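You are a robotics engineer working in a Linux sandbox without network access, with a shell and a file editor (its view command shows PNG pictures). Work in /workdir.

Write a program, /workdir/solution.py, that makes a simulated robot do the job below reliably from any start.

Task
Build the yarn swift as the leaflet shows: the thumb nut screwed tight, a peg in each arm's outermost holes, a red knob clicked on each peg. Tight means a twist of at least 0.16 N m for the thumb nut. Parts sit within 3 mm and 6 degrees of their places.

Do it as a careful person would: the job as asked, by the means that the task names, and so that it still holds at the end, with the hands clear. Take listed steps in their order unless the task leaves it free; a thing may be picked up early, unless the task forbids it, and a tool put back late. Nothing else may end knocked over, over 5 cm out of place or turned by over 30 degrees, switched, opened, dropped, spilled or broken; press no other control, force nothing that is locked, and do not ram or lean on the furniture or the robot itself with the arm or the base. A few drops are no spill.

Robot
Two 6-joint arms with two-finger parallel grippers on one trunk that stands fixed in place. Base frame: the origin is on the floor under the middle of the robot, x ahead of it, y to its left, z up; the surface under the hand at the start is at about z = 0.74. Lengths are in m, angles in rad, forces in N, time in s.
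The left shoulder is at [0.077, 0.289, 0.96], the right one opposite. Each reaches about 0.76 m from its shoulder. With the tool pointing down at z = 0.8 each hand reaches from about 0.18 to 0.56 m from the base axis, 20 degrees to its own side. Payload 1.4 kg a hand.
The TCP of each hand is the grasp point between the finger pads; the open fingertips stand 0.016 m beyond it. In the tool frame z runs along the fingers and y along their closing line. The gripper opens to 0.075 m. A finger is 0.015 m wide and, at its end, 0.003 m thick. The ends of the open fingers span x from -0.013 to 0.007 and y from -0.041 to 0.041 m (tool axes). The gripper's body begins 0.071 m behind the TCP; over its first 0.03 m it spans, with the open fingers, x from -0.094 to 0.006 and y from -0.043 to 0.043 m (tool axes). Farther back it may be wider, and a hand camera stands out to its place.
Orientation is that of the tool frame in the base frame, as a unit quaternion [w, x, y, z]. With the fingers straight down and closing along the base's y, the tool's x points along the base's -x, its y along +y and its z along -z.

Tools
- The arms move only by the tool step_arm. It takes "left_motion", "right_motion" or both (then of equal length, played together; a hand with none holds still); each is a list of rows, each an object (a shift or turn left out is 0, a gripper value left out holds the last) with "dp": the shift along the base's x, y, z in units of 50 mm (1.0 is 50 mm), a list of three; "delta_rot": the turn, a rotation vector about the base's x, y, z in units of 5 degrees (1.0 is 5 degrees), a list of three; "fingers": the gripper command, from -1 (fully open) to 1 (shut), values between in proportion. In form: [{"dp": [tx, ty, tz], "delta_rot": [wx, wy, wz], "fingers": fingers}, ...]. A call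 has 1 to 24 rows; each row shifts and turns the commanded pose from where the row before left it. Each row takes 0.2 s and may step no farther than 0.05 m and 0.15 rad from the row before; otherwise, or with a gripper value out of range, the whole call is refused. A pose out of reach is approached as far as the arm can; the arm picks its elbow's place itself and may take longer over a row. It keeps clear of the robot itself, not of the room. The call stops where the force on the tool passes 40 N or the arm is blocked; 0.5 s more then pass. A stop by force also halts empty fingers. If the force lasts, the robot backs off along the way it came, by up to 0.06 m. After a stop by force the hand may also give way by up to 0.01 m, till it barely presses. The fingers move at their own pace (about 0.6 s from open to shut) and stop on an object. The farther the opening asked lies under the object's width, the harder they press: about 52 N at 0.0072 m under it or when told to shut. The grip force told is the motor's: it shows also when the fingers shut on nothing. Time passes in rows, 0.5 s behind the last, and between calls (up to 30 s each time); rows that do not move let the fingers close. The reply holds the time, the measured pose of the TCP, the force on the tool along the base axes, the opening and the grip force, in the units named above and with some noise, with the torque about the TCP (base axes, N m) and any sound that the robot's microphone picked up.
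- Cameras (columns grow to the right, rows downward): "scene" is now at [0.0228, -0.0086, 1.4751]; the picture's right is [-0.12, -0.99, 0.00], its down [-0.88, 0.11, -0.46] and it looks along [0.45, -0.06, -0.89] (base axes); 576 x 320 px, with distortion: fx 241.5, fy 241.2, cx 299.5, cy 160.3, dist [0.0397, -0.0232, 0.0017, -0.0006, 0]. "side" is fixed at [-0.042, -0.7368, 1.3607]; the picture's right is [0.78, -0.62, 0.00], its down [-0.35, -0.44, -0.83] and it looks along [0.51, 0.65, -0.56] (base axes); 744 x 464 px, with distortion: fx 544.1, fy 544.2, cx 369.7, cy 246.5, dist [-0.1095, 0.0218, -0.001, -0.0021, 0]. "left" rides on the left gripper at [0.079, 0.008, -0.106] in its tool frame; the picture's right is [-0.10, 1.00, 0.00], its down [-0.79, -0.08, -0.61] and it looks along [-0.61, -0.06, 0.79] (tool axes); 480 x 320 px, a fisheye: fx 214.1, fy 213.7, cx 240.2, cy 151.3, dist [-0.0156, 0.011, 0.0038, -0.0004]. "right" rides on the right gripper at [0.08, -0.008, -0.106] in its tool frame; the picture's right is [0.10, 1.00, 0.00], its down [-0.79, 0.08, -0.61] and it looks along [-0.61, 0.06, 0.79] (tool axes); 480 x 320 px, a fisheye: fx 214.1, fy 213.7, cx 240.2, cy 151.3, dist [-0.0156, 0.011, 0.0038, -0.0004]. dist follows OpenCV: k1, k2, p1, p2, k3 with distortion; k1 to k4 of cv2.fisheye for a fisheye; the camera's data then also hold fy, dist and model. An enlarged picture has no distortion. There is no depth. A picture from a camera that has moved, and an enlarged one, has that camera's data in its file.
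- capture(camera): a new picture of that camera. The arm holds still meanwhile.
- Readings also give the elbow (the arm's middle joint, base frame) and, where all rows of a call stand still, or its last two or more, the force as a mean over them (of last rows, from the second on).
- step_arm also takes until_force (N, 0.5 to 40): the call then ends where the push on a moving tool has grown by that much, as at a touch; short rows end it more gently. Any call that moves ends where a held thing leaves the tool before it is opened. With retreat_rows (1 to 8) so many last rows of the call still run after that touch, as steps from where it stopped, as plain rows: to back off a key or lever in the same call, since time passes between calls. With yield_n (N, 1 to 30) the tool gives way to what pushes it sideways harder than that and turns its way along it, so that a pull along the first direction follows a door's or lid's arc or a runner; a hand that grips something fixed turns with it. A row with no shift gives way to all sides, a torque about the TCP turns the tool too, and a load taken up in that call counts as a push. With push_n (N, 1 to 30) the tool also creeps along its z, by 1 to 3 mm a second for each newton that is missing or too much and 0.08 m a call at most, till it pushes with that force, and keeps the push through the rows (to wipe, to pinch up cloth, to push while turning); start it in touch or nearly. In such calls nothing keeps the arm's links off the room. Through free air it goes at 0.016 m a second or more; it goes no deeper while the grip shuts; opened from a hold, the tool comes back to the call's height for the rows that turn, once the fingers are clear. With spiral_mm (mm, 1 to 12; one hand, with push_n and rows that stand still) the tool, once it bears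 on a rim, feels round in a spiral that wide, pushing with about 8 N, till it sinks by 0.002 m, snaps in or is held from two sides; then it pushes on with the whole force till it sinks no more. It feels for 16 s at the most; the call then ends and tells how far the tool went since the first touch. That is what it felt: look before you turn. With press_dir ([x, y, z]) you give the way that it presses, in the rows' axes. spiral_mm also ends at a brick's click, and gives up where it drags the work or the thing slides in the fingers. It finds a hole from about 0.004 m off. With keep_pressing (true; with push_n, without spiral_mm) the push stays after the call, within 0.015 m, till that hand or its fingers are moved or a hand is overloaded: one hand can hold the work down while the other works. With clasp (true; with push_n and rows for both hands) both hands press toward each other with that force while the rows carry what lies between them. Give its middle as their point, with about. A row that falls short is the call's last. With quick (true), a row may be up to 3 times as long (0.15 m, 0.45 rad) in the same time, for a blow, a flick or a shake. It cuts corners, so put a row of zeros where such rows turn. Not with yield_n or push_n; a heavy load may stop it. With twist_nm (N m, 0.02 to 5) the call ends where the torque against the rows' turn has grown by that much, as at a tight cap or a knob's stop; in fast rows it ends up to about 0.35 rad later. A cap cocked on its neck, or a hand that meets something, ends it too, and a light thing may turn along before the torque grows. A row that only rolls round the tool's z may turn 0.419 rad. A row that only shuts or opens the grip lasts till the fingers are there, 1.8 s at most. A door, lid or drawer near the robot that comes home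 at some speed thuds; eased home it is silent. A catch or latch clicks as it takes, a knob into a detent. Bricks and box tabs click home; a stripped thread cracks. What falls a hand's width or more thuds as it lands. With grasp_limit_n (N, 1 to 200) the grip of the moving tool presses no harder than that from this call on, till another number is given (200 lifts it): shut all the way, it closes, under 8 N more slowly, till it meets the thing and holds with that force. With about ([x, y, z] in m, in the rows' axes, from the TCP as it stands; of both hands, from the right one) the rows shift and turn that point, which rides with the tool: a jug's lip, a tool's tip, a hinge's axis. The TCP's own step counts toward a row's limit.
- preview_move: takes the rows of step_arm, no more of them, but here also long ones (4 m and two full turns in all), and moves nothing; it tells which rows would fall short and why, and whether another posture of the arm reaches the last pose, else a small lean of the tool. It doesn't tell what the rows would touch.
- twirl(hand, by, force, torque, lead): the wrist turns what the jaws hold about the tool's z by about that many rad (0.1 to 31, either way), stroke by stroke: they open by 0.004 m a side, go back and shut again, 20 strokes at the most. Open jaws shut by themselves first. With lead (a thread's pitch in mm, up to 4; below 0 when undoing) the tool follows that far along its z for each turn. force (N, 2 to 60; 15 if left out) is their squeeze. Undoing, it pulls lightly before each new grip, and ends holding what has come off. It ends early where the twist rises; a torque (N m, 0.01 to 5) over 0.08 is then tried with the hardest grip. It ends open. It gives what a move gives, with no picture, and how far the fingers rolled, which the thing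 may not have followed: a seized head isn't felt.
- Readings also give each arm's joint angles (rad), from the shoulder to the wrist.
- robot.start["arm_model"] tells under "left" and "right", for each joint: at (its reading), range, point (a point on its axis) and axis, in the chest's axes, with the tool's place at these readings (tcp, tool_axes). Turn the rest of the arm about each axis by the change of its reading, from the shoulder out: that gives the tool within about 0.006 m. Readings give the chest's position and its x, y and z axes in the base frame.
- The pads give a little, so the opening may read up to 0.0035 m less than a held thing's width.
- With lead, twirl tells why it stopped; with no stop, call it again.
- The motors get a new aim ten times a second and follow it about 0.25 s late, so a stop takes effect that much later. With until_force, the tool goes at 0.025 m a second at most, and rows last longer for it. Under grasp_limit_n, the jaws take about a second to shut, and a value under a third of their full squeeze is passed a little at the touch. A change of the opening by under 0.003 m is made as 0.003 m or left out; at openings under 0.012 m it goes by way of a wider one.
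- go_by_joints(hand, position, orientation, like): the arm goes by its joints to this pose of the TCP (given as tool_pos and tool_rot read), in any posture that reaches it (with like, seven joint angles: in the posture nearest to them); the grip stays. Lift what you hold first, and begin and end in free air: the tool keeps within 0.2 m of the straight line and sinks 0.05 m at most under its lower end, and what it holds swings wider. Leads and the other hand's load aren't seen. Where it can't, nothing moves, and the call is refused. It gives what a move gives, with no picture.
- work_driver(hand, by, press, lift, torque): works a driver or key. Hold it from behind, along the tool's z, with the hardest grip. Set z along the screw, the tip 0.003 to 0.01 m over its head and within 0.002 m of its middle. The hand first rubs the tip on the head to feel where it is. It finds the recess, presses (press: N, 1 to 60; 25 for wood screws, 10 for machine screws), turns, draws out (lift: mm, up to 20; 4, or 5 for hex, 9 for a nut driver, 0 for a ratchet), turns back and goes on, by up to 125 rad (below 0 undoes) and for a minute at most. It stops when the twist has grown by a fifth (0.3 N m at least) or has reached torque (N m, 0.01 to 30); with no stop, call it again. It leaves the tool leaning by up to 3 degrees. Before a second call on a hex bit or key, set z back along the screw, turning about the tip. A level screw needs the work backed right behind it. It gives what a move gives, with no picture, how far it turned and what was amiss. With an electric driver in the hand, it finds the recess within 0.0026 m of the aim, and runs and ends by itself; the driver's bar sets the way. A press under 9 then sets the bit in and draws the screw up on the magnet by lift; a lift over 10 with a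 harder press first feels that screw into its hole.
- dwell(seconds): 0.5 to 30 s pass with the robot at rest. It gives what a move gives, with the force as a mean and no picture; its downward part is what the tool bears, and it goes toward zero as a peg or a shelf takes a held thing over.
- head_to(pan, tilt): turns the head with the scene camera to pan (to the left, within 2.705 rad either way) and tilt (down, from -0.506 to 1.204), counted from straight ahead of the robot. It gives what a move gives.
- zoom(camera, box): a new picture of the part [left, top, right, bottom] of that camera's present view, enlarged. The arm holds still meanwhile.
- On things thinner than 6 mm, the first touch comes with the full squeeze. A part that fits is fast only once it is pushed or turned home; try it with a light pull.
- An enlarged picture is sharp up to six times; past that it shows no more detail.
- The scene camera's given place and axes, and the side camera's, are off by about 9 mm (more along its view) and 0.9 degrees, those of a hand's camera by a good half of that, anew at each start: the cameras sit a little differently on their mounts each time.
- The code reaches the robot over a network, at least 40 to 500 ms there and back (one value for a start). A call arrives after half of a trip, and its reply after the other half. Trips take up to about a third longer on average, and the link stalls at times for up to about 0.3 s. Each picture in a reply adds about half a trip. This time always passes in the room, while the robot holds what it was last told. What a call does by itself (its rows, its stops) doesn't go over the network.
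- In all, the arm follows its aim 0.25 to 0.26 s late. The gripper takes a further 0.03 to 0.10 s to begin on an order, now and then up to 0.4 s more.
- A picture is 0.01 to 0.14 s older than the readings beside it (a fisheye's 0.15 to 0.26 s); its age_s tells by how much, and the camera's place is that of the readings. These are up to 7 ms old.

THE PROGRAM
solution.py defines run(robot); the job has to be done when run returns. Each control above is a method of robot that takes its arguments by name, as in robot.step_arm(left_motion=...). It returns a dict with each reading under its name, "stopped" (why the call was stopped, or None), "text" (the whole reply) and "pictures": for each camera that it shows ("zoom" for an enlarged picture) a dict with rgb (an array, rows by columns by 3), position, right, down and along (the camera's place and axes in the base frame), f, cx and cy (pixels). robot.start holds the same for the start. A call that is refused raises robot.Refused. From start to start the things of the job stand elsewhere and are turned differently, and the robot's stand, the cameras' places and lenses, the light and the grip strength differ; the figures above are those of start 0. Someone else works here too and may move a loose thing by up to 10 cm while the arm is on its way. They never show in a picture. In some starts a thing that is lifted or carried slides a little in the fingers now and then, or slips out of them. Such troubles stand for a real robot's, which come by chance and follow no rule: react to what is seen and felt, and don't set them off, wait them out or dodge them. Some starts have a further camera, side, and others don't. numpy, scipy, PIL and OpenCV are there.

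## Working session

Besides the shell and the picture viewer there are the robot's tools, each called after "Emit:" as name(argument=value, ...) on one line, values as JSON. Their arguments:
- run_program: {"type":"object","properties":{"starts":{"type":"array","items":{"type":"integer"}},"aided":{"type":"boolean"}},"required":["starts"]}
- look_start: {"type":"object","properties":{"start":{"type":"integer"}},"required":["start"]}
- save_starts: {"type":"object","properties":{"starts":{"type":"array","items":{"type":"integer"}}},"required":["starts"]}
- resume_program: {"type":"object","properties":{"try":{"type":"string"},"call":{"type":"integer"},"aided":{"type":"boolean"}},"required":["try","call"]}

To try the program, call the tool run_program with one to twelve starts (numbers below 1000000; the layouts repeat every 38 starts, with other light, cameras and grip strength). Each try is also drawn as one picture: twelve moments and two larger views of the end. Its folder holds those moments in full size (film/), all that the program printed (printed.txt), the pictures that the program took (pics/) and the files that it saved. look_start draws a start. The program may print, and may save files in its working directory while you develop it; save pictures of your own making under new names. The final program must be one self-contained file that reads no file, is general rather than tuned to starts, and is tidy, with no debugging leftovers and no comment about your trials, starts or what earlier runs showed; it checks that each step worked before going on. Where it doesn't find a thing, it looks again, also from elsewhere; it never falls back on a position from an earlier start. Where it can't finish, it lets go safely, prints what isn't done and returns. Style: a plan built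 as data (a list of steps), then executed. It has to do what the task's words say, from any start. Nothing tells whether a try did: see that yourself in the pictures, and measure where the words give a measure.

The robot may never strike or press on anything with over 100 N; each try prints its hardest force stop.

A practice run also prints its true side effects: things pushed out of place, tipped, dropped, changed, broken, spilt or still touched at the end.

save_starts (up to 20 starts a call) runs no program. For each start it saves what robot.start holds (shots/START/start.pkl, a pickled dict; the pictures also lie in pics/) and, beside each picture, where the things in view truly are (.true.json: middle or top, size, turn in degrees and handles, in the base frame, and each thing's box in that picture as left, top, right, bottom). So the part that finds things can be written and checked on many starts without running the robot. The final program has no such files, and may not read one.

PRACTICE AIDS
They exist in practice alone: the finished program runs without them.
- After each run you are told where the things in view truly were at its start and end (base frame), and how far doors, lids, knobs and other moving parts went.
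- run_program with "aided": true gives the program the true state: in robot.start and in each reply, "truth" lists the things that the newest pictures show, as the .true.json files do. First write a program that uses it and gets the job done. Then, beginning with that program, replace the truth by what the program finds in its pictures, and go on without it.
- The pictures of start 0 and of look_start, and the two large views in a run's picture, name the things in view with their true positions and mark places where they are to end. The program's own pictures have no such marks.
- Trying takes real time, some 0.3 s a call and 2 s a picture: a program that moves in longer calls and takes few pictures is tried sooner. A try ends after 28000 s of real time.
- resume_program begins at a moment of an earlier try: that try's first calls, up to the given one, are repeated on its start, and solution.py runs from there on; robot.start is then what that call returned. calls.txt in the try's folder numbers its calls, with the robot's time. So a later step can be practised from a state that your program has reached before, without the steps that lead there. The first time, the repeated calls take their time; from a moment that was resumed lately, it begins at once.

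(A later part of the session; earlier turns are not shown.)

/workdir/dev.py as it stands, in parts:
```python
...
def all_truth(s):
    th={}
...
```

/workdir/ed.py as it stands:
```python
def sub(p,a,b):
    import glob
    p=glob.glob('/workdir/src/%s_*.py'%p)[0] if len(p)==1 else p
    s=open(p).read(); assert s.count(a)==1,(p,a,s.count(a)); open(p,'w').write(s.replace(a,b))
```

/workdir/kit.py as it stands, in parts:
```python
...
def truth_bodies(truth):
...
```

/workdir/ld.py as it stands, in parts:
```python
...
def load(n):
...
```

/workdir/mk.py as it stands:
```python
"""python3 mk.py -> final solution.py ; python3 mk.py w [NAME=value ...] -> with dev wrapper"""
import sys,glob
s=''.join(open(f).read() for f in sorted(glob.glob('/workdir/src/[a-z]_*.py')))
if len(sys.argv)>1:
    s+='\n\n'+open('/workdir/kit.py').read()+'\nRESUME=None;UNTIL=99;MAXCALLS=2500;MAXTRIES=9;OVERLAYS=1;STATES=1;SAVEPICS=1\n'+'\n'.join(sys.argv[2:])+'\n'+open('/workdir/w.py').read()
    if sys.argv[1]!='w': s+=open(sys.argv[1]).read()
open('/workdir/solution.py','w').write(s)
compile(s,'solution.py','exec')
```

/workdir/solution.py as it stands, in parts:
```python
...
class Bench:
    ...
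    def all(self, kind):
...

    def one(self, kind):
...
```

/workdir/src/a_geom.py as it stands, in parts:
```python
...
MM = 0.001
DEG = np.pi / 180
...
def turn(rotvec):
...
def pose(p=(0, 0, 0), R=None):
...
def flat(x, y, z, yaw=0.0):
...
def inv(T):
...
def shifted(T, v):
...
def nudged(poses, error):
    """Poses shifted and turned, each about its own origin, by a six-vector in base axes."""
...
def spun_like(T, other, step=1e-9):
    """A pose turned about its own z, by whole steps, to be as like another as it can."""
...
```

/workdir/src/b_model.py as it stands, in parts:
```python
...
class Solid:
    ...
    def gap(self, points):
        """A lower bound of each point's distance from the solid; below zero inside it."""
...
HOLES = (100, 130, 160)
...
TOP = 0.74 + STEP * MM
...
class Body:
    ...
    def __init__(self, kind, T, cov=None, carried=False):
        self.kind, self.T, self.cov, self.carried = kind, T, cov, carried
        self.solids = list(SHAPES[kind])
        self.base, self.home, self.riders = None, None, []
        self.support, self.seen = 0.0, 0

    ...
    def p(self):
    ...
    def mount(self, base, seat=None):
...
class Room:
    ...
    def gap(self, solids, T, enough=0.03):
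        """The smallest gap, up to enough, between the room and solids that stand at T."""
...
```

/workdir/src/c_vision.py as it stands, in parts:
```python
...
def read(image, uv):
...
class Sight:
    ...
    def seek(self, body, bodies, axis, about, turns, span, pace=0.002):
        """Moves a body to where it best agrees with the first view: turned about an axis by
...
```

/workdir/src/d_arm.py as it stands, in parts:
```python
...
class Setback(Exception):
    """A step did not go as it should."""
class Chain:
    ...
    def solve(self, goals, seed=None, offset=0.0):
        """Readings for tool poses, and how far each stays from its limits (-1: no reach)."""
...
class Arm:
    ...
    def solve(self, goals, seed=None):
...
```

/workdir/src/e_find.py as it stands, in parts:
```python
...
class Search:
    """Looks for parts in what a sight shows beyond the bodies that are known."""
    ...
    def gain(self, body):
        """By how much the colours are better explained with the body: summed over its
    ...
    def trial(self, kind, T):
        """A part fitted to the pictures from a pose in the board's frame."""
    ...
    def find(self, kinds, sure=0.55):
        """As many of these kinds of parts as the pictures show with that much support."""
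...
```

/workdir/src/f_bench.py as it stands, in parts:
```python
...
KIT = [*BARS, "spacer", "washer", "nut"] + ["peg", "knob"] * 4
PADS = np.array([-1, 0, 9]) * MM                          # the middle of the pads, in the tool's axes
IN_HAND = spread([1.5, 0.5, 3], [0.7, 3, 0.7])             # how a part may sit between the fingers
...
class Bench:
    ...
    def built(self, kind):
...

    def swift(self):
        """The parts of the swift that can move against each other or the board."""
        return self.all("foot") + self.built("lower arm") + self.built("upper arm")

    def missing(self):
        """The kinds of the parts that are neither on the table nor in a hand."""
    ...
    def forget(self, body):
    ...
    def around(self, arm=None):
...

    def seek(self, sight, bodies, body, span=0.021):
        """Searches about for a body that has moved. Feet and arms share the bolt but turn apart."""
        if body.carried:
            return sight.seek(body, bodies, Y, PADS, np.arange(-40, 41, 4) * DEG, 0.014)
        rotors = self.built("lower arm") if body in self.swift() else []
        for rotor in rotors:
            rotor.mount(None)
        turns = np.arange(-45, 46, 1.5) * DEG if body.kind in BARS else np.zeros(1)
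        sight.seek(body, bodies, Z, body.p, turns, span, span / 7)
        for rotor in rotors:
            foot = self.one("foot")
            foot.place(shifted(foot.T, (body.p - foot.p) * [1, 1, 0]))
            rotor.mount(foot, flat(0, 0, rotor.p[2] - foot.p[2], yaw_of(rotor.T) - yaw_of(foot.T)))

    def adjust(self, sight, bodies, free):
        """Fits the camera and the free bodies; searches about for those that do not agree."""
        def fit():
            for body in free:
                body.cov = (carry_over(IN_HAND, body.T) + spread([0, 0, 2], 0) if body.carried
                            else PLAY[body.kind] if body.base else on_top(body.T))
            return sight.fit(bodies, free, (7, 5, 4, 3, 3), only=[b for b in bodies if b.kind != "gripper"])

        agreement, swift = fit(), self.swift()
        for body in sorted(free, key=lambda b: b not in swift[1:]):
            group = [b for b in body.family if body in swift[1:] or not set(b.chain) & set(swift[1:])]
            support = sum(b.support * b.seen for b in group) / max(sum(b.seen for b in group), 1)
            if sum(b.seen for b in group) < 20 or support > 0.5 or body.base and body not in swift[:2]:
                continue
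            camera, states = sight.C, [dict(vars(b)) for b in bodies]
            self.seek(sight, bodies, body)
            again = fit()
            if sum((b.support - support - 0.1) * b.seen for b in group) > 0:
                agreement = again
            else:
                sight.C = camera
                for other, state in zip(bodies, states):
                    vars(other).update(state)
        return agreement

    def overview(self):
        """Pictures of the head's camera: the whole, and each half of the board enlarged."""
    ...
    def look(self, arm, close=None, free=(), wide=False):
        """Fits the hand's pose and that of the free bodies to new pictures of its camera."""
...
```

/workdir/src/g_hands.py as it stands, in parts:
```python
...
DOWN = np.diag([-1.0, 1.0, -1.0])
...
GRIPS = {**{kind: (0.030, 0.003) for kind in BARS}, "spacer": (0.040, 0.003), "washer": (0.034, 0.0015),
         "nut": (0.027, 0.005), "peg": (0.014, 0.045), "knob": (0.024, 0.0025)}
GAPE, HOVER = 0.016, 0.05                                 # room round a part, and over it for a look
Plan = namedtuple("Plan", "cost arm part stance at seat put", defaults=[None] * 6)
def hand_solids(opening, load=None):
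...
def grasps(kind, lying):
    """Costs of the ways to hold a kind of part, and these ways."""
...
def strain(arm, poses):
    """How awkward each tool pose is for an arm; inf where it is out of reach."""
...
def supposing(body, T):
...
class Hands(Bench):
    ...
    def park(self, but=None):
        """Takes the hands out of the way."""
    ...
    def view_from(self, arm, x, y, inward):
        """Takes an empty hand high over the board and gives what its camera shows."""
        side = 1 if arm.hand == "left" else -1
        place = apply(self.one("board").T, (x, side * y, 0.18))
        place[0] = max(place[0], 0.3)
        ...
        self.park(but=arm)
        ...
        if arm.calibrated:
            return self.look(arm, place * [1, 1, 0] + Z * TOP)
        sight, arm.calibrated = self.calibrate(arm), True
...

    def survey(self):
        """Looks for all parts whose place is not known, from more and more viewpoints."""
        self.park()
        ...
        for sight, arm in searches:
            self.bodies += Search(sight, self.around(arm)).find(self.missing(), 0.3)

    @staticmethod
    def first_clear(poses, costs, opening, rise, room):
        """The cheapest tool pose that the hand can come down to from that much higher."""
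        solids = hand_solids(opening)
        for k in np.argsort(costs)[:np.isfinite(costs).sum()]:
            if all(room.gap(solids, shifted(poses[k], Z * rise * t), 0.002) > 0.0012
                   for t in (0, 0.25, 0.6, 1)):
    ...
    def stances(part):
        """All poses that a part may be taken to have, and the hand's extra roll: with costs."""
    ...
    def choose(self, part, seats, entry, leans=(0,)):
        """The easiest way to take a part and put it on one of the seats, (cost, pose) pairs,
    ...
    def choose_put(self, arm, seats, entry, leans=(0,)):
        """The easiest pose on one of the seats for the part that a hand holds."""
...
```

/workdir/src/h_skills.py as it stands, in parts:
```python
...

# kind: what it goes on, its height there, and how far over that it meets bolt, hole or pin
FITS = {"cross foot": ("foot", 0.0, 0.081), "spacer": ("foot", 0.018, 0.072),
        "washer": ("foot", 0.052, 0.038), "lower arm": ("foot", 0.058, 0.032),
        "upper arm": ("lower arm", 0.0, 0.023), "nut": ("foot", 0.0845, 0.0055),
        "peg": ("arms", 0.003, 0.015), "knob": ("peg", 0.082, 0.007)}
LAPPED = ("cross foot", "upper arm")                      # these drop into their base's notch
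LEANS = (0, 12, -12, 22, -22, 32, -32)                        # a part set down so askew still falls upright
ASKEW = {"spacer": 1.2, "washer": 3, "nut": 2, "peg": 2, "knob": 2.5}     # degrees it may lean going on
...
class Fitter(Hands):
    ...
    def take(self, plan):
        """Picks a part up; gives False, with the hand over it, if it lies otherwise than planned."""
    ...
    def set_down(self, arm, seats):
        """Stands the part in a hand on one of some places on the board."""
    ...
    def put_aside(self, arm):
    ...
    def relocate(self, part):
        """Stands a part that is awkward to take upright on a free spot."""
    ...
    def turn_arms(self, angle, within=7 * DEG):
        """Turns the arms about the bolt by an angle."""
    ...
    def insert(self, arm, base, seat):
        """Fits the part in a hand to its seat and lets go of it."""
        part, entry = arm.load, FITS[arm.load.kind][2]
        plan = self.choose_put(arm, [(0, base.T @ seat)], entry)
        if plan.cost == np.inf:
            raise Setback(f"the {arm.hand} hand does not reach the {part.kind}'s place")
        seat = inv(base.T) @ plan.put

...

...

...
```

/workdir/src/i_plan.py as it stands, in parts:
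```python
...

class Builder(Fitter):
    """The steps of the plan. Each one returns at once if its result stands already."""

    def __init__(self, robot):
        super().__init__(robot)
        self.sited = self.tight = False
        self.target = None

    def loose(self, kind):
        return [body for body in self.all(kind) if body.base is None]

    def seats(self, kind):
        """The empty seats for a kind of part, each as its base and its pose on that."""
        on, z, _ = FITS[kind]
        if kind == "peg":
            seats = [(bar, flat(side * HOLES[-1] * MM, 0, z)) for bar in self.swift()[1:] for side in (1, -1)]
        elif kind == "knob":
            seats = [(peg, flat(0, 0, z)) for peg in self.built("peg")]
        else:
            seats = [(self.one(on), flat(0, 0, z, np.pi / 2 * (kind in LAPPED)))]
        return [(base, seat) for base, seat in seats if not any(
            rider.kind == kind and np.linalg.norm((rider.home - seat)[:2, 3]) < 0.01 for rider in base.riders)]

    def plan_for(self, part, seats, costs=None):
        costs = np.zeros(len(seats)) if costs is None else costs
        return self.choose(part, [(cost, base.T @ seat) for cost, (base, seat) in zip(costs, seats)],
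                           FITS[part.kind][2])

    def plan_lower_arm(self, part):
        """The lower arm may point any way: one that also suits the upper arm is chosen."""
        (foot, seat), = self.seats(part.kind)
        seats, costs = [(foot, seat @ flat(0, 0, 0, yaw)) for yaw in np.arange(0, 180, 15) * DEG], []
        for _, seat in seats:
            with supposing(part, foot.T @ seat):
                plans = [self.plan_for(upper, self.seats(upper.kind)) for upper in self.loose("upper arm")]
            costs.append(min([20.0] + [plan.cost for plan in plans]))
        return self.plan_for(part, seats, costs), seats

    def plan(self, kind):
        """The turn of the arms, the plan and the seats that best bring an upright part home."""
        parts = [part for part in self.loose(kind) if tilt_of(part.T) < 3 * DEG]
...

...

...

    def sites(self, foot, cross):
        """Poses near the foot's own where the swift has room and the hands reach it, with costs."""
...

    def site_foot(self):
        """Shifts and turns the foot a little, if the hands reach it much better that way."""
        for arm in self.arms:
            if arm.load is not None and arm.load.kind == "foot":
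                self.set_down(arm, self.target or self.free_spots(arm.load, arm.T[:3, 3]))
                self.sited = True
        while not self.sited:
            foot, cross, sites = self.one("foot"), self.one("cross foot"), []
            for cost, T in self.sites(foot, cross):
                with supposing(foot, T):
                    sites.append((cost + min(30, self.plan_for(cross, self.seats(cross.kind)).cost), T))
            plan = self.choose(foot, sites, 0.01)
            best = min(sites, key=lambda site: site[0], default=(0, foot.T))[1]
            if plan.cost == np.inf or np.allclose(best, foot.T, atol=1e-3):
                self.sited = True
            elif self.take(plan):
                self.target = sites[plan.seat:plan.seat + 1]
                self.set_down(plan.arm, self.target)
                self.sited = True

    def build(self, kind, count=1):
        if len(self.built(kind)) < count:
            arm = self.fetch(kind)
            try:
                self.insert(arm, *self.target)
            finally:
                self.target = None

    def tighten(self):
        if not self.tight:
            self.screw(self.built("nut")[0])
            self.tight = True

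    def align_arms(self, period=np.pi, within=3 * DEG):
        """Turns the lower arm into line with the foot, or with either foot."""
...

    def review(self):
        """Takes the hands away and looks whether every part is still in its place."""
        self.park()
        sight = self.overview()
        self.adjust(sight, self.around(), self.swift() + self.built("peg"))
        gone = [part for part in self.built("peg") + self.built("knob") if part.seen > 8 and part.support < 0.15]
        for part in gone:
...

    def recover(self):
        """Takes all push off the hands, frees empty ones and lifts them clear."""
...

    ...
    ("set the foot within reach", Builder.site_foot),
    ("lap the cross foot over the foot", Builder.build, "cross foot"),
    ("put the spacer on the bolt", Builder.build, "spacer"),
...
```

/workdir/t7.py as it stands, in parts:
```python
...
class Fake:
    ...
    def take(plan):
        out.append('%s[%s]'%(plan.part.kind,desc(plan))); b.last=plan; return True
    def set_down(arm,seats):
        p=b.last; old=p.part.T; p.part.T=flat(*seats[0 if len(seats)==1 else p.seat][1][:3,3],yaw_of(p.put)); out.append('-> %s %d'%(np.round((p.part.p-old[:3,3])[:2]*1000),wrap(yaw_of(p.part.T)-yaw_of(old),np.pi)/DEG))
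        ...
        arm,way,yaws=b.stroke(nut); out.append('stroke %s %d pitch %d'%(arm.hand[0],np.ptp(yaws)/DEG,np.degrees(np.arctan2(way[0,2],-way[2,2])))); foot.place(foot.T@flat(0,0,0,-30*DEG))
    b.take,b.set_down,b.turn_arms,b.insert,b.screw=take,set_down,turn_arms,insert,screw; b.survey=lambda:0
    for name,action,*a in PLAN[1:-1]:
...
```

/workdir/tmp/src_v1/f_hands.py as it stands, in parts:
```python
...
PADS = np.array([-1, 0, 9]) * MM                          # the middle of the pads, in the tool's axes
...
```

```bash
cd /workdir && cat > tmp/e2.py <<'E'
from ed import sub
s=open('src/i_plan.py').read()
a=s.index('class Builder'); z=s.index('    def sites(self')
s=s[:a]+'''class Builder(Fitter):
    """The steps of the plan. Each one returns at once if its result stands already."""

    def __init__(self, robot):
        super().__init__(robot)
        self.sited = self.tight = False
        self.site = None

    def plan_for(self, part, seats):
        """The best way to bring a part to a seat; the lower arm has to suit the upper one too."""
        goals = [(0, base.T @ seat) for base, seat in seats]
        for k, (_, T) in enumerate(goals if part.kind == "lower arm" else []):
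            with supposing(part, T):
                plans = [self.plan_for(bar, [(part, flat(0, 0, 0, np.pi / 2))])
                         for bar in self.loose("upper arm")]
            goals[k] = min([20.0] + [plan.cost for plan in plans]), T
        return self.choose(part, goals, FITS[part.kind][2])

    def best_turn(self, kind, planner):
        """The turn of the arms, most often none, after which the planner finds the best plan."""
        angles = {"upper arm": (30, -30, 60, -60, 90), "peg": (90, -90, 180), "knob": (90, -90, 180)}
        rotor, best = (self.built("lower arm") or self.all("foot"))[0], (np.inf, 0, Plan(np.inf))
        for angle in np.array((0, *angles.get(kind, ()))) * DEG:
            extra = (2 + abs(angle) / 2) * (angle != 0)
            if best[0] > extra + 4:
                with supposing(rotor, rotor.T @ flat(0, 0, 0, angle)):
                    for plan in planner():
                        best = min(best, (plan.cost + extra, angle, plan), key=lambda b: b[0])
        return best[1:]

    def fetch(self, kind):
        """Takes a loose part to its seat, or does what has to come before that."""
        parts, seats = self.loose(kind), self.seats(kind)
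        ready = [part for part in parts if kind == "peg" or not part.askew]
        angle, plan = self.best_turn(kind, lambda: (self.plan_for(part, seats) for part in ready))
        if plan.cost == np.inf:
            self.relocate(parts[0])
        elif angle:
            self.turn_arms(angle)
        elif self.take(plan):
            self.insert(plan.arm, *seats[plan.seat])

    def carry_on(self, arm):
        """Tries once more to fit the part that a hand is left holding; then takes it anew."""
        part, seats = arm.load, self.seats(arm.load.kind)
        angle, plan = self.best_turn(part.kind, lambda: [self.choose_put(
            arm, [(0, base.T @ seat) for base, seat in seats], FITS[part.kind][2])])
        if plan.cost == np.inf or part.tries >= (4 if part.kind == "peg" else 2):
            self.put_aside(arm)
        elif angle:
            self.turn_arms(angle)
        else:
            self.insert(arm, *seats[plan.seat])

    def build(self, kind, count=1):
        """Sees to it that so many parts of a kind are in their seats."""
        for _ in range(12):
            if len(self.built(kind)) >= count:
                return
            holder = next((arm for arm in self.arms if arm.load), None)
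            if holder and holder.load.kind != kind:
                self.put_aside(holder)
            elif not holder and not self.loose(kind):
                self.survey(kind)
                if not self.loose(kind) and len(self.built(kind)) < count:
                    raise Setback(f"no {kind} is to be seen")
            else:
                if kind in ("peg", "knob"):               # over a foot the arms bear a push
                    self.align_arms(np.pi / 2, 8 * DEG)
                self.carry_on(holder) if holder else self.fetch(kind)
        raise Setback(f"the {kind} cannot be taken")

    def find_parts(self):
        """Finds the board and the parts; after a setback, checks what was known of them."""
        if not self.bodies:
            self.robot.head_to(pan=-0.05, tilt=1.0)
        else:
            self.take_stock()
        if not self.all("foot") and not self.site or not all(arm.calibrated for arm in self.arms):
            self.survey()
            if not self.all("foot") or not all(arm.calibrated for arm in self.arms):
                raise Setback("the pictures do not show enough to begin")

'''+s[z:]
a=s.index('    def site_foot(self'); z=s.index('    def tighten(self')
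s=s[:a]+'''    def site_foot(self):
        """Shifts and turns the foot a little, if the hands reach it much better that way."""
        while not self.sited:
            holder = next((arm for arm in self.arms if arm.load), None)
            if holder:
                self.set_down(holder, self.site)
                self.sited = True
                return
            if not self.all("foot") or not self.all("cross foot"):
                self.survey()
            foot, cross, sites = self.one("foot"), self.one("cross foot"), []
            for cost, T in self.sites(foot, cross):
                with supposing(foot, T):
                    sites.append((cost + min(30, self.plan_for(cross, self.seats(cross.kind)).cost), T))
            plan = self.choose(foot, sites, 0.01)
            best = min(sites, key=lambda site: site[0], default=(0, foot.T))[1]
            self.sited = plan.cost == np.inf or np.allclose(best, foot.T, atol=1e-3)
            if not self.sited:
                self.site = [sites[plan.seat]]
                self.take(plan)

    def clear_nook(self):
        """Moves the small parts that the arms would shut in, or that lean under them."""
        for _ in range(8):
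            hub = self.one("foot").p
            parts = [part for part in self.loose("nut") + self.loose("knob")
                     if np.linalg.norm(part.p - hub) < 0.2 and (part.p[0] < 0.3 or part.askew)]
            if not parts or self.built("cross foot") or any(arm.load for arm in self.arms):
                return
            self.relocate(parts[0])

'''+s[z:]
a=s.index('    def review(self'); z=s.index('    def recover(self')
s=s[:a]+'''    def review(self):
        self.take_stock()
        if self.missing():
            raise Setback(f"a {self.missing()[0]} is not in its place")

'''+s[z:]
s=s.replace('''    ("lap the cross foot''','''    ("clear the room for the swift", Builder.clear_nook),
    ("lap the cross foot''')
open('src/i_plan.py','w').write(s)

s=open('src/h_skills.py').read()
a=s.index('# kind: what it goes on'); z=s.index('LEANS =')
fits=s[a:z]; s=s[:a]+s[z:]
s=s.replace('32, -32)                        #','32, -32)                 #')
open('src/h_skills.py','w').write(s)
sub('f','PADS = np.array',fits+'PADS = np.array')
sub('f','''    def swift(self):''','''    def loose(self, kind):
        return [body for body in self.all(kind) if body.base is None]

    def seats(self, kind):
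        """The empty seats for a kind of part, each as its base and its pose on that."""
        on, z, _ = FITS[kind]
        if kind == "peg":
            seats = [(bar, flat(side * HOLES[-1] * MM, 0, z)) for bar in self.swift()[1:] for side in (1, -1)]
        elif kind == "knob":
            seats = [(peg, flat(0, 0, z)) for peg in self.built("peg")]
        else:
            yaws = range(0, 180, 15) if kind == "lower arm" else [90 * (kind in LAPPED)]
            seats = [(self.one(on), flat(0, 0, z, yaw * DEG)) for yaw in yaws]
        return [(base, seat) for base, seat in seats if not any(
            rider.kind == kind and np.linalg.norm((rider.home - seat)[:2, 3]) < 0.01 for rider in base.riders)]

    def swift(self):''')
sub('f','def adjust(self, sight, bodies, free):','def adjust(self, sight, bodies, free, span=0.021):')
sub('f','self.seek(sight, bodies, body)\n','self.seek(sight, bodies, body, span)\n')
sub('f','def seek(self, sight, bodies, body, span=0.021):','def seek(self, sight, bodies, body, span):')
sub('f','turns, span, span / 7)','turns, span, max(0.003, span / 20))')
sub('g','''    def survey(self):
        """Looks for all parts whose place is not known, from more and more viewpoints."""''','''    def take_stock(self):
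        """Takes the hands away, follows a swift that has moved and forgets parts that are gone."""
        self.park()
        sight = self.overview()
        self.adjust(sight, self.around(), self.swift() + self.built("peg"), 0.11)
        for part in self.bodies[1:]:
            if (part.kind in ("peg", "knob") or not part.base and not part.riders) and part in self.bodies:
                if Search(sight, self.around()).gain(part)[1] < -0.03 and part.support < 0.3:
                    self.forget(part)

    def survey(self, kind=None):
        """Looks for all parts whose place is not known, from more and more viewpoints; in the
        end also whether a part of that kind has dropped into its seat."""''')
sub('g','''            self.bodies += Search(sight, self.around(arm)).find(self.missing(), 0.3)
''','''            self.bodies += Search(sight, self.around(arm)).find(self.missing(), 0.3)
        for (sight, arm), (base, seat) in itertools.product(searches, self.seats(kind) if kind else []):
            if kind in self.missing():
                part = Search(sight, self.around(arm)).trial(kind, inv(self.bodies[0].T) @ base.T @ seat)
                if part.support > 0.55 and part.seen > 20 and part.total > 15:
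                    part.mount(base, spun_like(seat, inv(base.T) @ part.T) if kind == "lower arm" else seat)
                    self.bodies.append(part)
''')
sub('g','return self.look(arm, place * [1, 1, 0] + Z * TOP)','return self.look(arm, place * [1, 1, 0] + Z * TOP, self.swift())')
sub('b','self.support, self.seen = 0.0, 0','self.support, self.seen, self.tries = 0.0, 0, 0')
sub('h','''        plan = self.choose_put(arm, [(0, base.T @ seat)], entry)
''','''        plan = self.choose_put(arm, [(0, base.T @ seat)], entry)
        part.tries += 1
''')
E
python3 tmp/e2.py && python3 mk.py && sed -i 's/def set_down(arm,seats):/def set_down(arm,seats):\n        if arm.load: arm.load=None/; s/b.last=plan; return True/b.last=plan\n        if plan.part.kind=="foot": plan.arm.load=plan.part\n        return True/; s/b.survey=lambda:0/b.survey=lambda *a:0/' t7.py && (OMP_NUM_THREADS=1 python3 t7.py 0 1 2 3 4 5 6 7 8 9 > tmp/a.txt 2>&1 & OMP_NUM_THREADS=1 python3 t7.py 10 11 12 13 14 15 16 17 18 19 > tmp/b.txt 2>&1; wait; cat tmp/a.txt tmp/b.txt | sed -e 's/ along 0 roll 0//g; s/ along 0 roll -0//g; s/pitch /p/g; s/along /a/g; s/roll /r/g' | cut -c1-900)
```

```text
0 [ 0.48 -0.08  0.75] []
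   foot[c13.4 r p8 a37 r5] -> [-42.  -0.] 75 cross foot[c5.6 l p16 a-38 r5] yaw 120 spacer[c2.6 l p4] -> [ 54. 160.] -14 spacer[c3.4 l p20] washer[c1.4 l p28] lower arm[c14.4 l p25 a-24 r13] yaw 135 upper arm[c6.4 r p8 a28 r14] yaw -135 nut[c2.5 r p20] stroke r 225 p0 TURN -15 peg[c2.4 r p20] peg[c2.6 r p12] peg[c3.1 r p28] peg[c3.9 r p36] knob[c2.2 r p4] knob[c2.6 r p12] knob[c4.3 r p28] -> [-141.   96.] 45 knob[c3.9 r p28] TURN 45 knob[c2.8 r p4] -> [ -92. -174.] -44 TURN -45 knob[c5.0 r p36] TURN 89 25s
1 [ 0.43 -0.08  0.75] []
   foot[c9.7 r p0 a37 r0] -> [-42.  -0.] 14 cross foot[c4.8 l p-8 a28 r0] yaw 59 spacer[c3.2 r p20] -> [ 95. -20.] 59 spacer[c2.8 l p20] washer[c1.0 l p20] lower arm[c9.6 l p24 a24 r4] yaw 135 upper arm[c4.1 r p8 a28 r-5] yaw -135 nut[c2.2 r p12] stroke r 239 p0 TURN 14 peg[c2.1 r p12] peg[c2.2 r p20] peg[c2.9 r p4] peg[c3.4 r p28] knob[c2.2 r p12] knob[c2.7 r p-4] knob[c5.8 r p-28] -> [ 85. -60.] 45 knob[c2.6 r p12] TURN 45 knob[c2.8 r p4] -> [ -50. -111.] 84 TURN -45 knob[c4.4 r p36] 26s
2 [0.43 0.02 0.75] []
   foot[c10.7 l p16 a-38 r0] -> [-28.  28.] 14 cross foot[c3.7 l p0 a28 r0] yaw 59 spacer[c2.1 l p12] washer[c0.5 l p12] lower arm[c9.6 l p8 a25 r4] yaw 135 upper arm[c5.2 r p24 a27 r-5] yaw -135 nut[c3.0 l p12] stroke l 225 p0 TURN 14 peg[c2.1 r p12] peg[c2.4 r p20] peg[c3.4 r p28] TURN 90 peg[c3.4 r p28] knob[c2.5 r p4] knob[c3.6 r p12] knob[c5.2 r p28] TURN 45 knob[c2.5 r p4] -> [  59. -141.] 31 TURN -44 knob[c3.4 l p28] TURN -90 21s
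3 [ 0.48 -0.13  0.75] []
   foot[c12.7 r p8 a37 r0] -> [-42.   0.] 75 cross foot[c6.2 l p24 a-38 r5] yaw 120 spacer[c2.4 r p20] washer[c1.5 r p28] lower arm[c15.0 l p25 a-44 r13] yaw 135 upper arm[c6.2 r p8 a28 r-14] yaw -135 nut[c3.8 l p28] stroke r 225 p0 TURN -15 peg[c2.4 r p20] peg[c2.8 r p20] peg[c3.3 r p12] peg[c3.7 r p36] knob[c2.1 r p12] knob[c2.5 r p12] knob[c2.9 r p28] knob[c3.9 r p36] TURN 89 21s
4 [ 0.39 -0.13  0.75] []
   foot[c9.1 r p0 a37 r0] -> [-14.  28.] 14 knob[c4.2 r p-4] -> [  99. -202.] 63 cross foot[c4.6 l p-8 a28 r0] yaw 59 spacer[c2.2 r p12] washer[c0.7 r p12] lower arm[c8.2 l p24 a24 r4] yaw 120 upper arm[c3.4 r p8 a28 r0] yaw -150 nut[c2.5 r p20] stroke r 239 p0 TURN 29 peg[c2.0 r p12] peg[c2.1 r p12] peg[c3.0 r p28] peg[c3.2 r p-4] knob[c2.3 r p12] knob[c2.4 r p12] knob[c2.8 r p-4] knob[c4.3 r p28] 18s
5 [ 0.43 -0.13  0.75] []
   foot[c10.4 r p8 a37 r0] -> [-28.  28.] 59 cross foot[c5.2 l p16 a-38 r0] yaw 105 spacer[c2.4 r p20] washer[c0.9 r p20] lower arm[c10.5 l p24 a-24 r4] yaw 135 upper arm[c4.2 r p8 a28 r5] yaw -135 TURN 45 nut[c2.5 l p4] -> [-5. 93.] 84 nut[c2.3 r p20] stroke r 239 p0 TURN 14 peg[c2.3 r p12] peg[c2.4 r p12] peg[c2.9 r p28] peg[c2.9 r p28] knob[c2.1 r p4] knob[c2.2 r p4] knob[c4.3 r p28] knob[c4.3 r p28] 25s
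6 [0.43 0.02 0.75] []
   foot[c10.4 l p16 a-38 r0] -> [-28.  28.] -29 knob[c2.5 r p4] -> [  69. -149.] 33 cross foot[c3.6 l p8 a28 r0] yaw 15 spacer[c4.0 l p-12] -> [ 86. 151.] 0 spacer[c2.3 l p12] washer[c0.5 l p12] lower arm[c9.6 l p8 a25 r4] yaw -44 upper arm[c5.2 r p24 a27 r-5] yaw 45 FAIL no hand can take the nut [(array([-172.,  279.,    5.]), 90)] 37s
7 [ 0.34 -0.03  0.75] []
   foot[c8.9 r p0 a37 r0] -> [28. -0.] -45 knob[c4.6 r p-4] -> [  52. -213.] 89 cross foot[c3.6 l p8 a28 r0] yaw 180 spacer[c2.7 l p12] washer[c0.9 l p12] lower arm[c6.8 l p16 a25 r0] yaw 135 TURN -29 upper arm[c3.3 r p8 a28 r0] yaw -165 nut[c3.3 r p28] stroke r 239 p0 TURN -14 peg[c2.1 r p12] peg[c2.4 r p4] peg[c2.8 r p20] peg[c4.0 r p28] knob[c2.2 r p12] knob[c2.7 r p20] knob[c2.7 r p-4] TURN 90 knob[c4.1 r p-12] TURN -89 20s
8 [0.39 0.07 0.75] []
   knob[c2.9 r p4] -> [ 115. -216.] -3 cross foot[c3.3 l p0 a28 r0] yaw 45 spacer[c7.1 l p-36] -> [162.   4.] -75 spacer[c2.1 l p4] washer[c0.7 l p4] lower arm[c8.0 l p8 a25 r0] yaw -45 TURN -29 upper arm[c4.7 r p24 a27 r0] yaw 15 nut[c2.0 l p12] stroke l 239 p0 TURN 29 peg[c2.0 r p12] peg[c2.1 r p12] peg[c4.6 r p36] TURN -90 peg[c2.1 r p12] knob[c2.0 r p12] knob[c2.4 r p20] knob[c3.3 l p28] knob[c4.1 l p28] TURN 89 23s
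9 [ 0.39 -0.03  0.75] []
   knob[c3.6 r p4] -> [ 112. -246.] 8 cross foot[c3.8 l p0 a27 r0] yaw 45 spacer[c2.4 l p12] washer[c0.8 l p12] lower arm[c7.7 l p16 a25 r0] yaw -30 TURN 29 upper arm[c3.8 r p8 a28 r0] yaw 90 nut[c2.9 l p12] stroke r 225 p0 TURN -45 peg[c2.0 r p12] peg[c2.2 r p4] peg[c2.8 r p20] peg[c4.2 r p36] knob[c2.4 r p12] knob[c2.4 r p4] knob[c3.6 r p20] knob[c4.3 l p36] 20s
10 [ 0.48 -0.03  0.75] []
   foot[c14.5 l p16 a-38 r0] -> [-42.  -0.] 29 cross foot[c5.2 l p-8 a27 r-5] yaw 74 spacer[c2.4 l p20] washer[c0.9 l p20] lower arm[c13.8 l p25 a24 r13] yaw 135 upper arm[c6.6 r p16 a28 r-14] yaw -135 nut[c2.4 r p12] stroke r 225 p6 TURN 29 peg[c2.5 r p20] peg[c2.6 r p12] peg[c2.9 r p28] peg[c6.6 r p44] knob[c2.1 r p4] knob[c2.9 r p20] knob[c3.8 r p28] TURN 90 knob[c3.1 r p20] TURN -89 19s
11 [ 0.39 -0.08  0.75] []
   knob[c10.5 r p-44] -> [ 125. -318.] 75 cross foot[c4.7 l p0 a27 r0] yaw 45 spacer[c7.0 l p-36] -> [122. 150.] -90 spacer[c2.9 l p20] washer[c1.0 r p20] lower arm[c8.1 l p24 a24 r0] yaw -45 TURN -29 upper arm[c3.5 r p8 a28 r0] yaw 15 nut[c2.8 r p20] stroke r 239 p0 TURN 29 peg[c2.0 r p12] peg[c2.4 r p20] peg[c2.5 r p4] peg[c3.4 r p28] knob[c2.0 r p12] knob[c2.5 r p4] knob[c4.2 r p36] TURN 45 knob[c2.8 r p4] -> [ -74. -215.] 66 TURN 44 knob[c2.9 r p20] TURN -90 25s
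12 [0.43 0.07 0.75] []
   foot[c8.7 l p8 a37 r0] -> [-28.  14.] 0 nut[c3.1 l p-4] -> [ 67. 186.] 76 knob[c3.2 l p4] -> [107. 316.] 88 cross foot[c3.6 l p0 a28 r0] yaw 45 spacer[c2.5 l p4] washer[c0.5 l p12] lower arm[c9.8 l p8 a25 r4] yaw -45 upper arm[c5.7 r p24 a28 r-5] yaw 45 nut[c2.2 l p12] stroke l 239 p0 peg[c2.1 r p12] peg[c2.3 r p20] peg[c6.4 l p44] peg[c6.7 r p44] knob[c2.1 l p4] knob[c2.2 r p12] knob[c2.7 r p12] TURN 45 knob[c2.7 r p12] -> [-100.  -99.] 75 TURN 44 knob[c3.8 l p28] TURN -90 25s
13 [0.48 0.07 0.75] []
   foot[c12.1 l p16 a-38 r0] -> [-42.   0.] 14 knob[c3.0 r p-4] -> [  47. -160.] 15 cross foot[c4.3 l p0 a27 r5] yaw 59 spacer[c2.3 l p12] washer[c0.6 l p12] lower arm[c14.3 l p16 a24 r13] yaw 135 upper arm[c7.9 r p16 a-38 r-14] yaw -135 nut[c2.1 l p12] stroke l 225 p0 TURN 14 peg[c2.4 r p12] peg[c2.9 r p28] peg[c4.0 r p36] TURN -90 peg[c2.9 r p28] knob[c2.2 l p12] knob[c3.5 r p28] knob[c5.1 r p36] TURN 45 knob[c4.3 r p28] -> [-186. -115.] -41 TURN -45 knob[c3.7 l p28] TURN -89 33s
14 [ 0.43 -0.08  0.75] []
   foot[c10.0 r p0 a37 r0] -> [-42.  -0.] -29 cross foot[c4.9 l p-8 a28 r0] yaw -165 spacer[c4.2 l p-20] -> [87. -2.] 29 spacer[c2.8 l p20] washer[c1.0 l p20] lower arm[c9.6 l p24 a24 r4] yaw 135 upper arm[c4.1 r p8 a28 r-5] yaw -135 nut[c2.7 l p20] stroke r 239 p0 TURN -29 peg[c2.2 r p12] peg[c2.4 r p12] peg[c2.9 r p20] peg[c3.0 r p28] knob[c2.1 r p4] knob[c2.5 r p4] TURN 45 knob[c2.8 r p4] -> [ 75. -91.] -88 TURN -44 knob[c3.5 r p28] knob[c6.0 r p-4 a0 r-16] -> [ 83. -33.] -30 knob[c3.7 r p28] 30s
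15 [0.39 0.02 0.75] []
   knob[c3.3 l p4] -> [152. 239.] 65 cross foot[c3.5 l p0 a28 r0] yaw 45 spacer[c2.6 r p20] washer[c0.7 l p12] lower arm[c7.7 l p8 a25 r0] yaw -45 TURN -29 upper arm[c4.1 r p16 a28 r0] yaw 15 nut[c3.6 l p4] stroke l 225 p0 TURN 29 peg[c2.0 r p12] peg[c2.1 r p4] peg[c3.5 r p28] peg[c4.7 r p36] knob[c2.1 r p12] knob[c2.2 l p4] knob[c2.2 r p4] TURN 45 knob[c2.8 r p4] -> [-87. -69.] -75 TURN 44 knob[c4.5 r p28] TURN -90 25s
16 [ 0.48 -0.08  0.75] []
   foot[c14.7 r p8 a37 r5] -> [-28. -28.] 75 cross foot[c6.2 l p24 a-38 r5] yaw 120 spacer[c2.3 r p20] washer[c1.8 l p28] lower arm[c14.8 l p25 a-24 r13] yaw 135 upper arm[c6.4 r p8 a28 r14] yaw -135 TURN 45 nut[c2.6 l p4] -> [ 24. 179.] -15 nut[c3.8 r p28] stroke r 225 p0 TURN 29 peg[c2.3 r p20] peg[c2.7 r p12] peg[c3.0 r p28] peg[c3.9 r p36] knob[c2.1 r p12] knob[c2.2 r p4] knob[c6.2 l p44] knob[c4.9 r p28] -> [-170.   95.] 45 knob[c5.1 r p36] 25s
17 [0.48 0.02 0.75] []
   foot[c13.6 l p16 a-38 r0] -> [-28.  28.] 0 cross foot[c4.6 l p0 a27 r5] yaw 45 spacer[c3.3 l p4] -> [ 47. 273.] 15 spacer[c2.4 l p12] washer[c0.7 l p12] lower arm[c14.3 l p16 a25 r13] yaw -45 upper arm[c7.7 r p25 a27 r-14] yaw 45 nut[c2.6 l p12] stroke l 225 p6 peg[c2.4 r p20] peg[c2.5 r p20] peg[c6.4 r p44] TURN -90 peg[c2.5 r p20] knob[c2.2 r p12] knob[c3.2 r p20] TURN -90 knob[c4.3 r p12] knob[c3.5 r p-4] -> [45. 26.] 15 knob[c4.9 l p36] 26s
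18 [ 0.39 -0.03  0.75] []
   cross foot[c3.8 l p0 a27 r0] yaw 45 spacer[c2.5 l p12] washer[c0.8 l p12] lower arm[c7.7 l p16 a25 r0] yaw -30 TURN 29 upper arm[c3.8 r p8 a28 r0] yaw 90 nut[c2.9 l p12] stroke r 225 p0 TURN -45 peg[c2.0 r p12] peg[c2.2 r p4] peg[c2.8 r p20] peg[c4.2 r p36] knob[c2.5 r p4] knob[c2.5 r p12] knob[c4.4 r p36] TURN 45 knob[c3.2 r p4] -> [ -90. -113.] -4 TURN -45 knob[c4.9 r p36] 20s
19 [ 0.34 -0.08  0.75] []
   foot[c8.8 r p0 a37 r0] -> [28. 28.] 29 nut[c5.1 l p-20] -> [147. 164.] -61 cross foot[c3.8 l p8 a27 r0] yaw 74 spacer[c4.7 l p-20] washer[c0.8 r p12] lower arm[c7.6 l p8 a-25 r0] yaw 135 TURN 29 upper arm[c3.3 r p8 a28 r0] yaw -105 nut[c2.6 l p12] stroke r 239 p0 peg[c2.1 r p12] peg[c2.3 r p12] peg[c2.6 r p-4] peg[c3.8 r p28] knob[c2.1 r p12] knob[c2.9 r p-4] knob[c4.3 r p-12] FAIL no hand can take the knob [(array([-156., -324.,   -4.]), 28)] 18s
```

```bash
cd /workdir && cat > t15.py <<'E'
import sys; S=int(sys.argv[1]); sys.argv=sys.argv[:1]
exec(open('t7.py').read())
b=Builder(Fake(S)); b.bodies=truth_bodies(all_truth(S))
part=[x for x in b.bodies if x.askew and x.kind==('nut' if S==6 else 'knob')][0]; print(part.p,part.T[:3,2])
room=b.room(part); width=GRIPS[part.kind][0]
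gc,ways=grasps(part.kind,part.lying); print(len(ways))
sc,st,ro=map(np.array,zip(*b.stances(part))); picks=(st@ro)[None]@ways[:,None]
for arm in b.arms:
    s0=strain(arm,picks); s1=strain(arm,nudged(picks,np.r_[Z*HOVER,0,0,0])); m=arm.solve(picks)[1].reshape(s0.shape)
    print(arm.hand,'reach',(m>.06).sum(),'ok0',np.isfinite(s0).sum(),'ok1',np.isfinite(s1).sum(),'both',np.isfinite(s0+s1).sum())
    for g,j in zip(*np.nonzero(np.isfinite(s0+s1))):
        gaps=[room.gap(hand_solids(width+GAPE),shifted(picks[g,j],Z*HOVER*t),.01) for t in (0,.25,.6,1)]
        if min(gaps)>-0.004: print('  pitch %d'%np.degrees(np.arctan2(ways[g][0,2],-ways[g][2,2])),'z',picks[g,j][:3,2],'x',picks[g,j][:3,0],'%.1f'%(s0+s1)[g,j],np.array(gaps)*1000)
E
python3 t15.py 6 | head -50; python3 t15.py 19 | head -50
```

```text
[0.26 0.3  0.75] [-0.02  1.    0.  ]
18
left reach 215 ok0 154 ok1 154 both 151
  pitch 52 z [ 0.01 -0.62 -0.79] x [ 0.01 -0.79  0.62] 1.5 [-2.1   8.47 10.   10.  ]
  pitch 52 z [-0.19 -0.62 -0.76] x [ 0.17 -0.79  0.59] 1.5 [-3.03  2.52 10.   10.  ]
  pitch 52 z [ 0.21 -0.61 -0.76] x [-0.15 -0.79  0.59] 1.7 [ 0.52 10.   10.   10.  ]
  pitch 52 z [-0.01  0.62 -0.79] x [-0.01  0.79  0.62] 1.6 [-2.91  4.79 10.   10.  ]
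  pitch 52 z [ 0.19  0.62 -0.76] x [-0.17  0.79  0.59] 1.8 [-1.6   5.83 10.   10.  ]
  pitch 52 z [-0.21  0.61 -0.76] x [0.15 0.79 0.59] 1.5 [-3.54  2.52 10.   10.  ]
  pitch -52 z [-0.19 -0.62 -0.76] x [-0.17  0.79 -0.59] 3.0 [-1.75  1.75 10.   10.  ]
  pitch 57 z [ 0.01 -0.54 -0.84] x [ 0.01 -0.84  0.54] 1.6 [-2.09  8.52 10.   10.  ]
  pitch 57 z [-0.21 -0.55 -0.81] x [ 0.16 -0.84  0.53] 1.5 [-1.97  2.57 10.   10.  ]
  pitch 57 z [ 0.23 -0.54 -0.81] x [-0.13 -0.84  0.53] 1.9 [ 0.55 10.   10.   10.  ]
  pitch 57 z [-0.01  0.54 -0.84] x [-0.01  0.84  0.54] 1.7 [-2.3   8.52 10.   10.  ]
  pitch 57 z [ 0.21  0.55 -0.81] x [-0.16  0.84  0.53] 1.9 [ 0.33 10.   10.   10.  ]
  pitch 57 z [-0.23  0.54 -0.81] x [0.13 0.84 0.53] 1.5 [-2.57  2.57 10.   10.  ]
  pitch -57 z [ 0.01 -0.54 -0.84] x [-0.01  0.84 -0.54] 3.5 [-2.07  7.31 10.   10.  ]
  pitch -57 z [-0.21 -0.55 -0.81] x [-0.16  0.84 -0.53] 2.6 [-1.62  1.88 10.   10.  ]
  pitch -57 z [-0.23  0.54 -0.81] x [-0.13 -0.84 -0.53] 2.5 [-2.    1.88 10.   10.  ]
  pitch -57 z [-0.01  0.54 -0.84] x [ 0.01 -0.84 -0.54] 3.2 [-2.32  7.82 10.   10.  ]
  pitch 62 z [ 0.01 -0.47 -0.88] x [ 0.02 -0.88  0.47] 1.7 [-2.08  8.64 10.   10.  ]
  pitch 62 z [-0.22 -0.47 -0.85] x [ 0.14 -0.88  0.45] 1.6 [-1.8   2.68 10.   10.  ]
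  pitch 62 z [ 0.24 -0.47 -0.85] x [-0.11 -0.88  0.45] 2.1 [ 0.59 10.   10.   10.  ]
  pitch 62 z [-0.01  0.47 -0.88] x [-0.02  0.88  0.47] 1.8 [-2.31  8.64 10.   10.  ]
  pitch 62 z [ 0.22  0.47 -0.85] x [-0.14  0.88  0.45] 2.2 [ 0.36 10.   10.   10.  ]
  pitch 62 z [-0.24  0.47 -0.85] x [0.11 0.88 0.45] 1.6 [-1.8   2.68 10.   10.  ]
  pitch -62 z [ 0.01 -0.47 -0.88] x [-0.02  0.88 -0.47] 3.1 [-2.06  6.9  10.   10.  ]
  pitch -62 z [-0.22 -0.47 -0.85] x [-0.14  0.88 -0.45] 2.4 [-1.47  2.09 10.   10.  ]
  pitch -62 z [-0.24  0.47 -0.85] x [-0.11 -0.88 -0.45] 2.3 [-1.86  2.09 10.   10.  ]
  pitch -62 z [-0.01  0.47 -0.88] x [ 0.02 -0.88 -0.47] 3.0 [-2.33  8.03 10.   10.  ]
  pitch 67 z [ 0.01 -0.39 -0.92] x [ 0.02 -0.92  0.39] 1.9 [-2.07  8.83 10.   10.  ]
  pitch 67 z [-0.23 -0.39 -0.89] x [ 0.12 -0.92  0.38] 1.6 [-1.62  2.86 10.   10.  ]
  pitch 67 z [ 0.25 -0.39 -0.89] x [-0.09 -0.92  0.38] 2.4 [ 0.65 10.   10.   10.  ]
  pitch 67 z [-0.01  0.39 -0.92] x [-0.02  0.92  0.39] 1.9 [-2.32  8.83 10.   10.  ]
  pitch 67 z [ 0.23  0.39 -0.89] x [-0.12  0.92  0.38] 2.5 [ 0.39 10.   10.   10.  ]
  pitch 67 z [-0.25  0.39 -0.89] x [0.09 0.92 0.38] 1.7 [-2.13  2.86 10.   10.  ]
  pitch -67 z [ 0.01 -0.39 -0.92] x [-0.02  0.92 -0.39] 3.0 [-2.05  7.89 10.   10.  ]
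  pitch -67 z [-0.23 -0.39 -0.89] x [-0.12  0.92 -0.38] 2.3 [-1.62  2.37 10.   10.  ]
  pitch -67 z [-0.25  0.39 -0.89] x [-0.09 -0.92 -0.38] 2.3 [-2.    2.37 10.   10.  ]
  pitch -67 z [-0.01  0.39 -0.92] x [ 0.02 -0.92 -0.39] 2.9 [-2.34  8.32 10.   10.  ]
  pitch 72 z [ 0.01 -0.31 -0.95] x [ 0.02 -0.95  0.31] 2.0 [-2.06  9.08 10.   10.  ]
  pitch 72 z [-0.24 -0.31 -0.92] x [ 0.1  -0.95  0.3 ] 1.7 [-1.44  3.1  10.   10.  ]
  pitch 72 z [ 0.25 -0.3  -0.92] x [-0.06 -0.95  0.3 ] 2.7 [ 0.72 10.   10.   10.  ]
  pitch 72 z [-0.01  0.31 -0.95] x [-0.02  0.95  0.31] 2.1 [-2.33  9.08 10.   10.  ]
  pitch 72 z [-0.25  0.3  -0.92] x [0.06 0.95 0.3 ] 1.7 [-1.44  3.1  10.   10.  ]
  pitch -72 z [ 0.01 -0.31 -0.95] x [-0.02  0.95 -0.31] 2.9 [-2.04  8.68 10.   10.  ]
  pitch -72 z [-0.24 -0.31 -0.92] x [-0.1   0.95 -0.3 ] 2.2 [-1.77  2.72 10.   10.  ]
  pitch -72 z [-0.25  0.3  -0.92] x [-0.06 -0.95 -0.3 ] 2.2 [-2.15  2.72 10.   10.  ]
  pitch -72 z [-0.01  0.31 -0.95] x [ 0.02 -0.95 -0.31] 2.9 [-2.35  7.74 10.   10.  ]
  pitch 77 z [ 0.   -0.22 -0.97] x [ 0.02 -0.97  0.22] 2.1 [-2.06  9.4  10.   10.  ]
[ 0.18 -0.4   0.75] [-0.47  0.    0.88]
12
left reach 0 ok0 0 ok1 0 both 0
right reach 343 ok0 0 ok1 0 both 0
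```

```bash
cd /workdir && cat > t16.py <<'E'
import sys; S=19; sys.argv=sys.argv[:1]
exec(open('t7.py').read())
b=Builder(Fake(S)); b.bodies=truth_bodies(all_truth(S))
part=[x for x in b.bodies if x.askew][0]; room=b.room(part); arm=b.arms[1]; print(part.middle)
for yaw in range(-180,180,15):
    out=[]
    for roll in (-30,-20,-10,0,10,20,30):
        ok=[]
        for pitch in range(-44,45,4):
            T=pose(part.middle+Z*.003,turn(Z*yaw*DEG)@turn(X*roll*DEG)@turn(-Y*pitch*DEG)@DOWN)@pose(-PADS)
            if np.isfinite(strain(arm,np.array([T,shifted(T,Z*.05)])).sum()) and room.gap(hand_solids(.04),T,.01)>.001: ok.append(pitch)
        if ok: out.append('r%d:%d..%d'%(roll,ok[0],ok[-1]))
    print(yaw,out)
E
python3 t16.py
```

```text
[ 0.17 -0.4   0.75]
-180 []
-165 []
-150 []
-135 []
-120 []
-105 []
-90 []
-75 []
-60 []
-45 []
-30 []
-15 []
0 []
15 []
30 []
45 []
60 []
75 []
90 []
105 []
120 []
135 []
150 []
165 []
```

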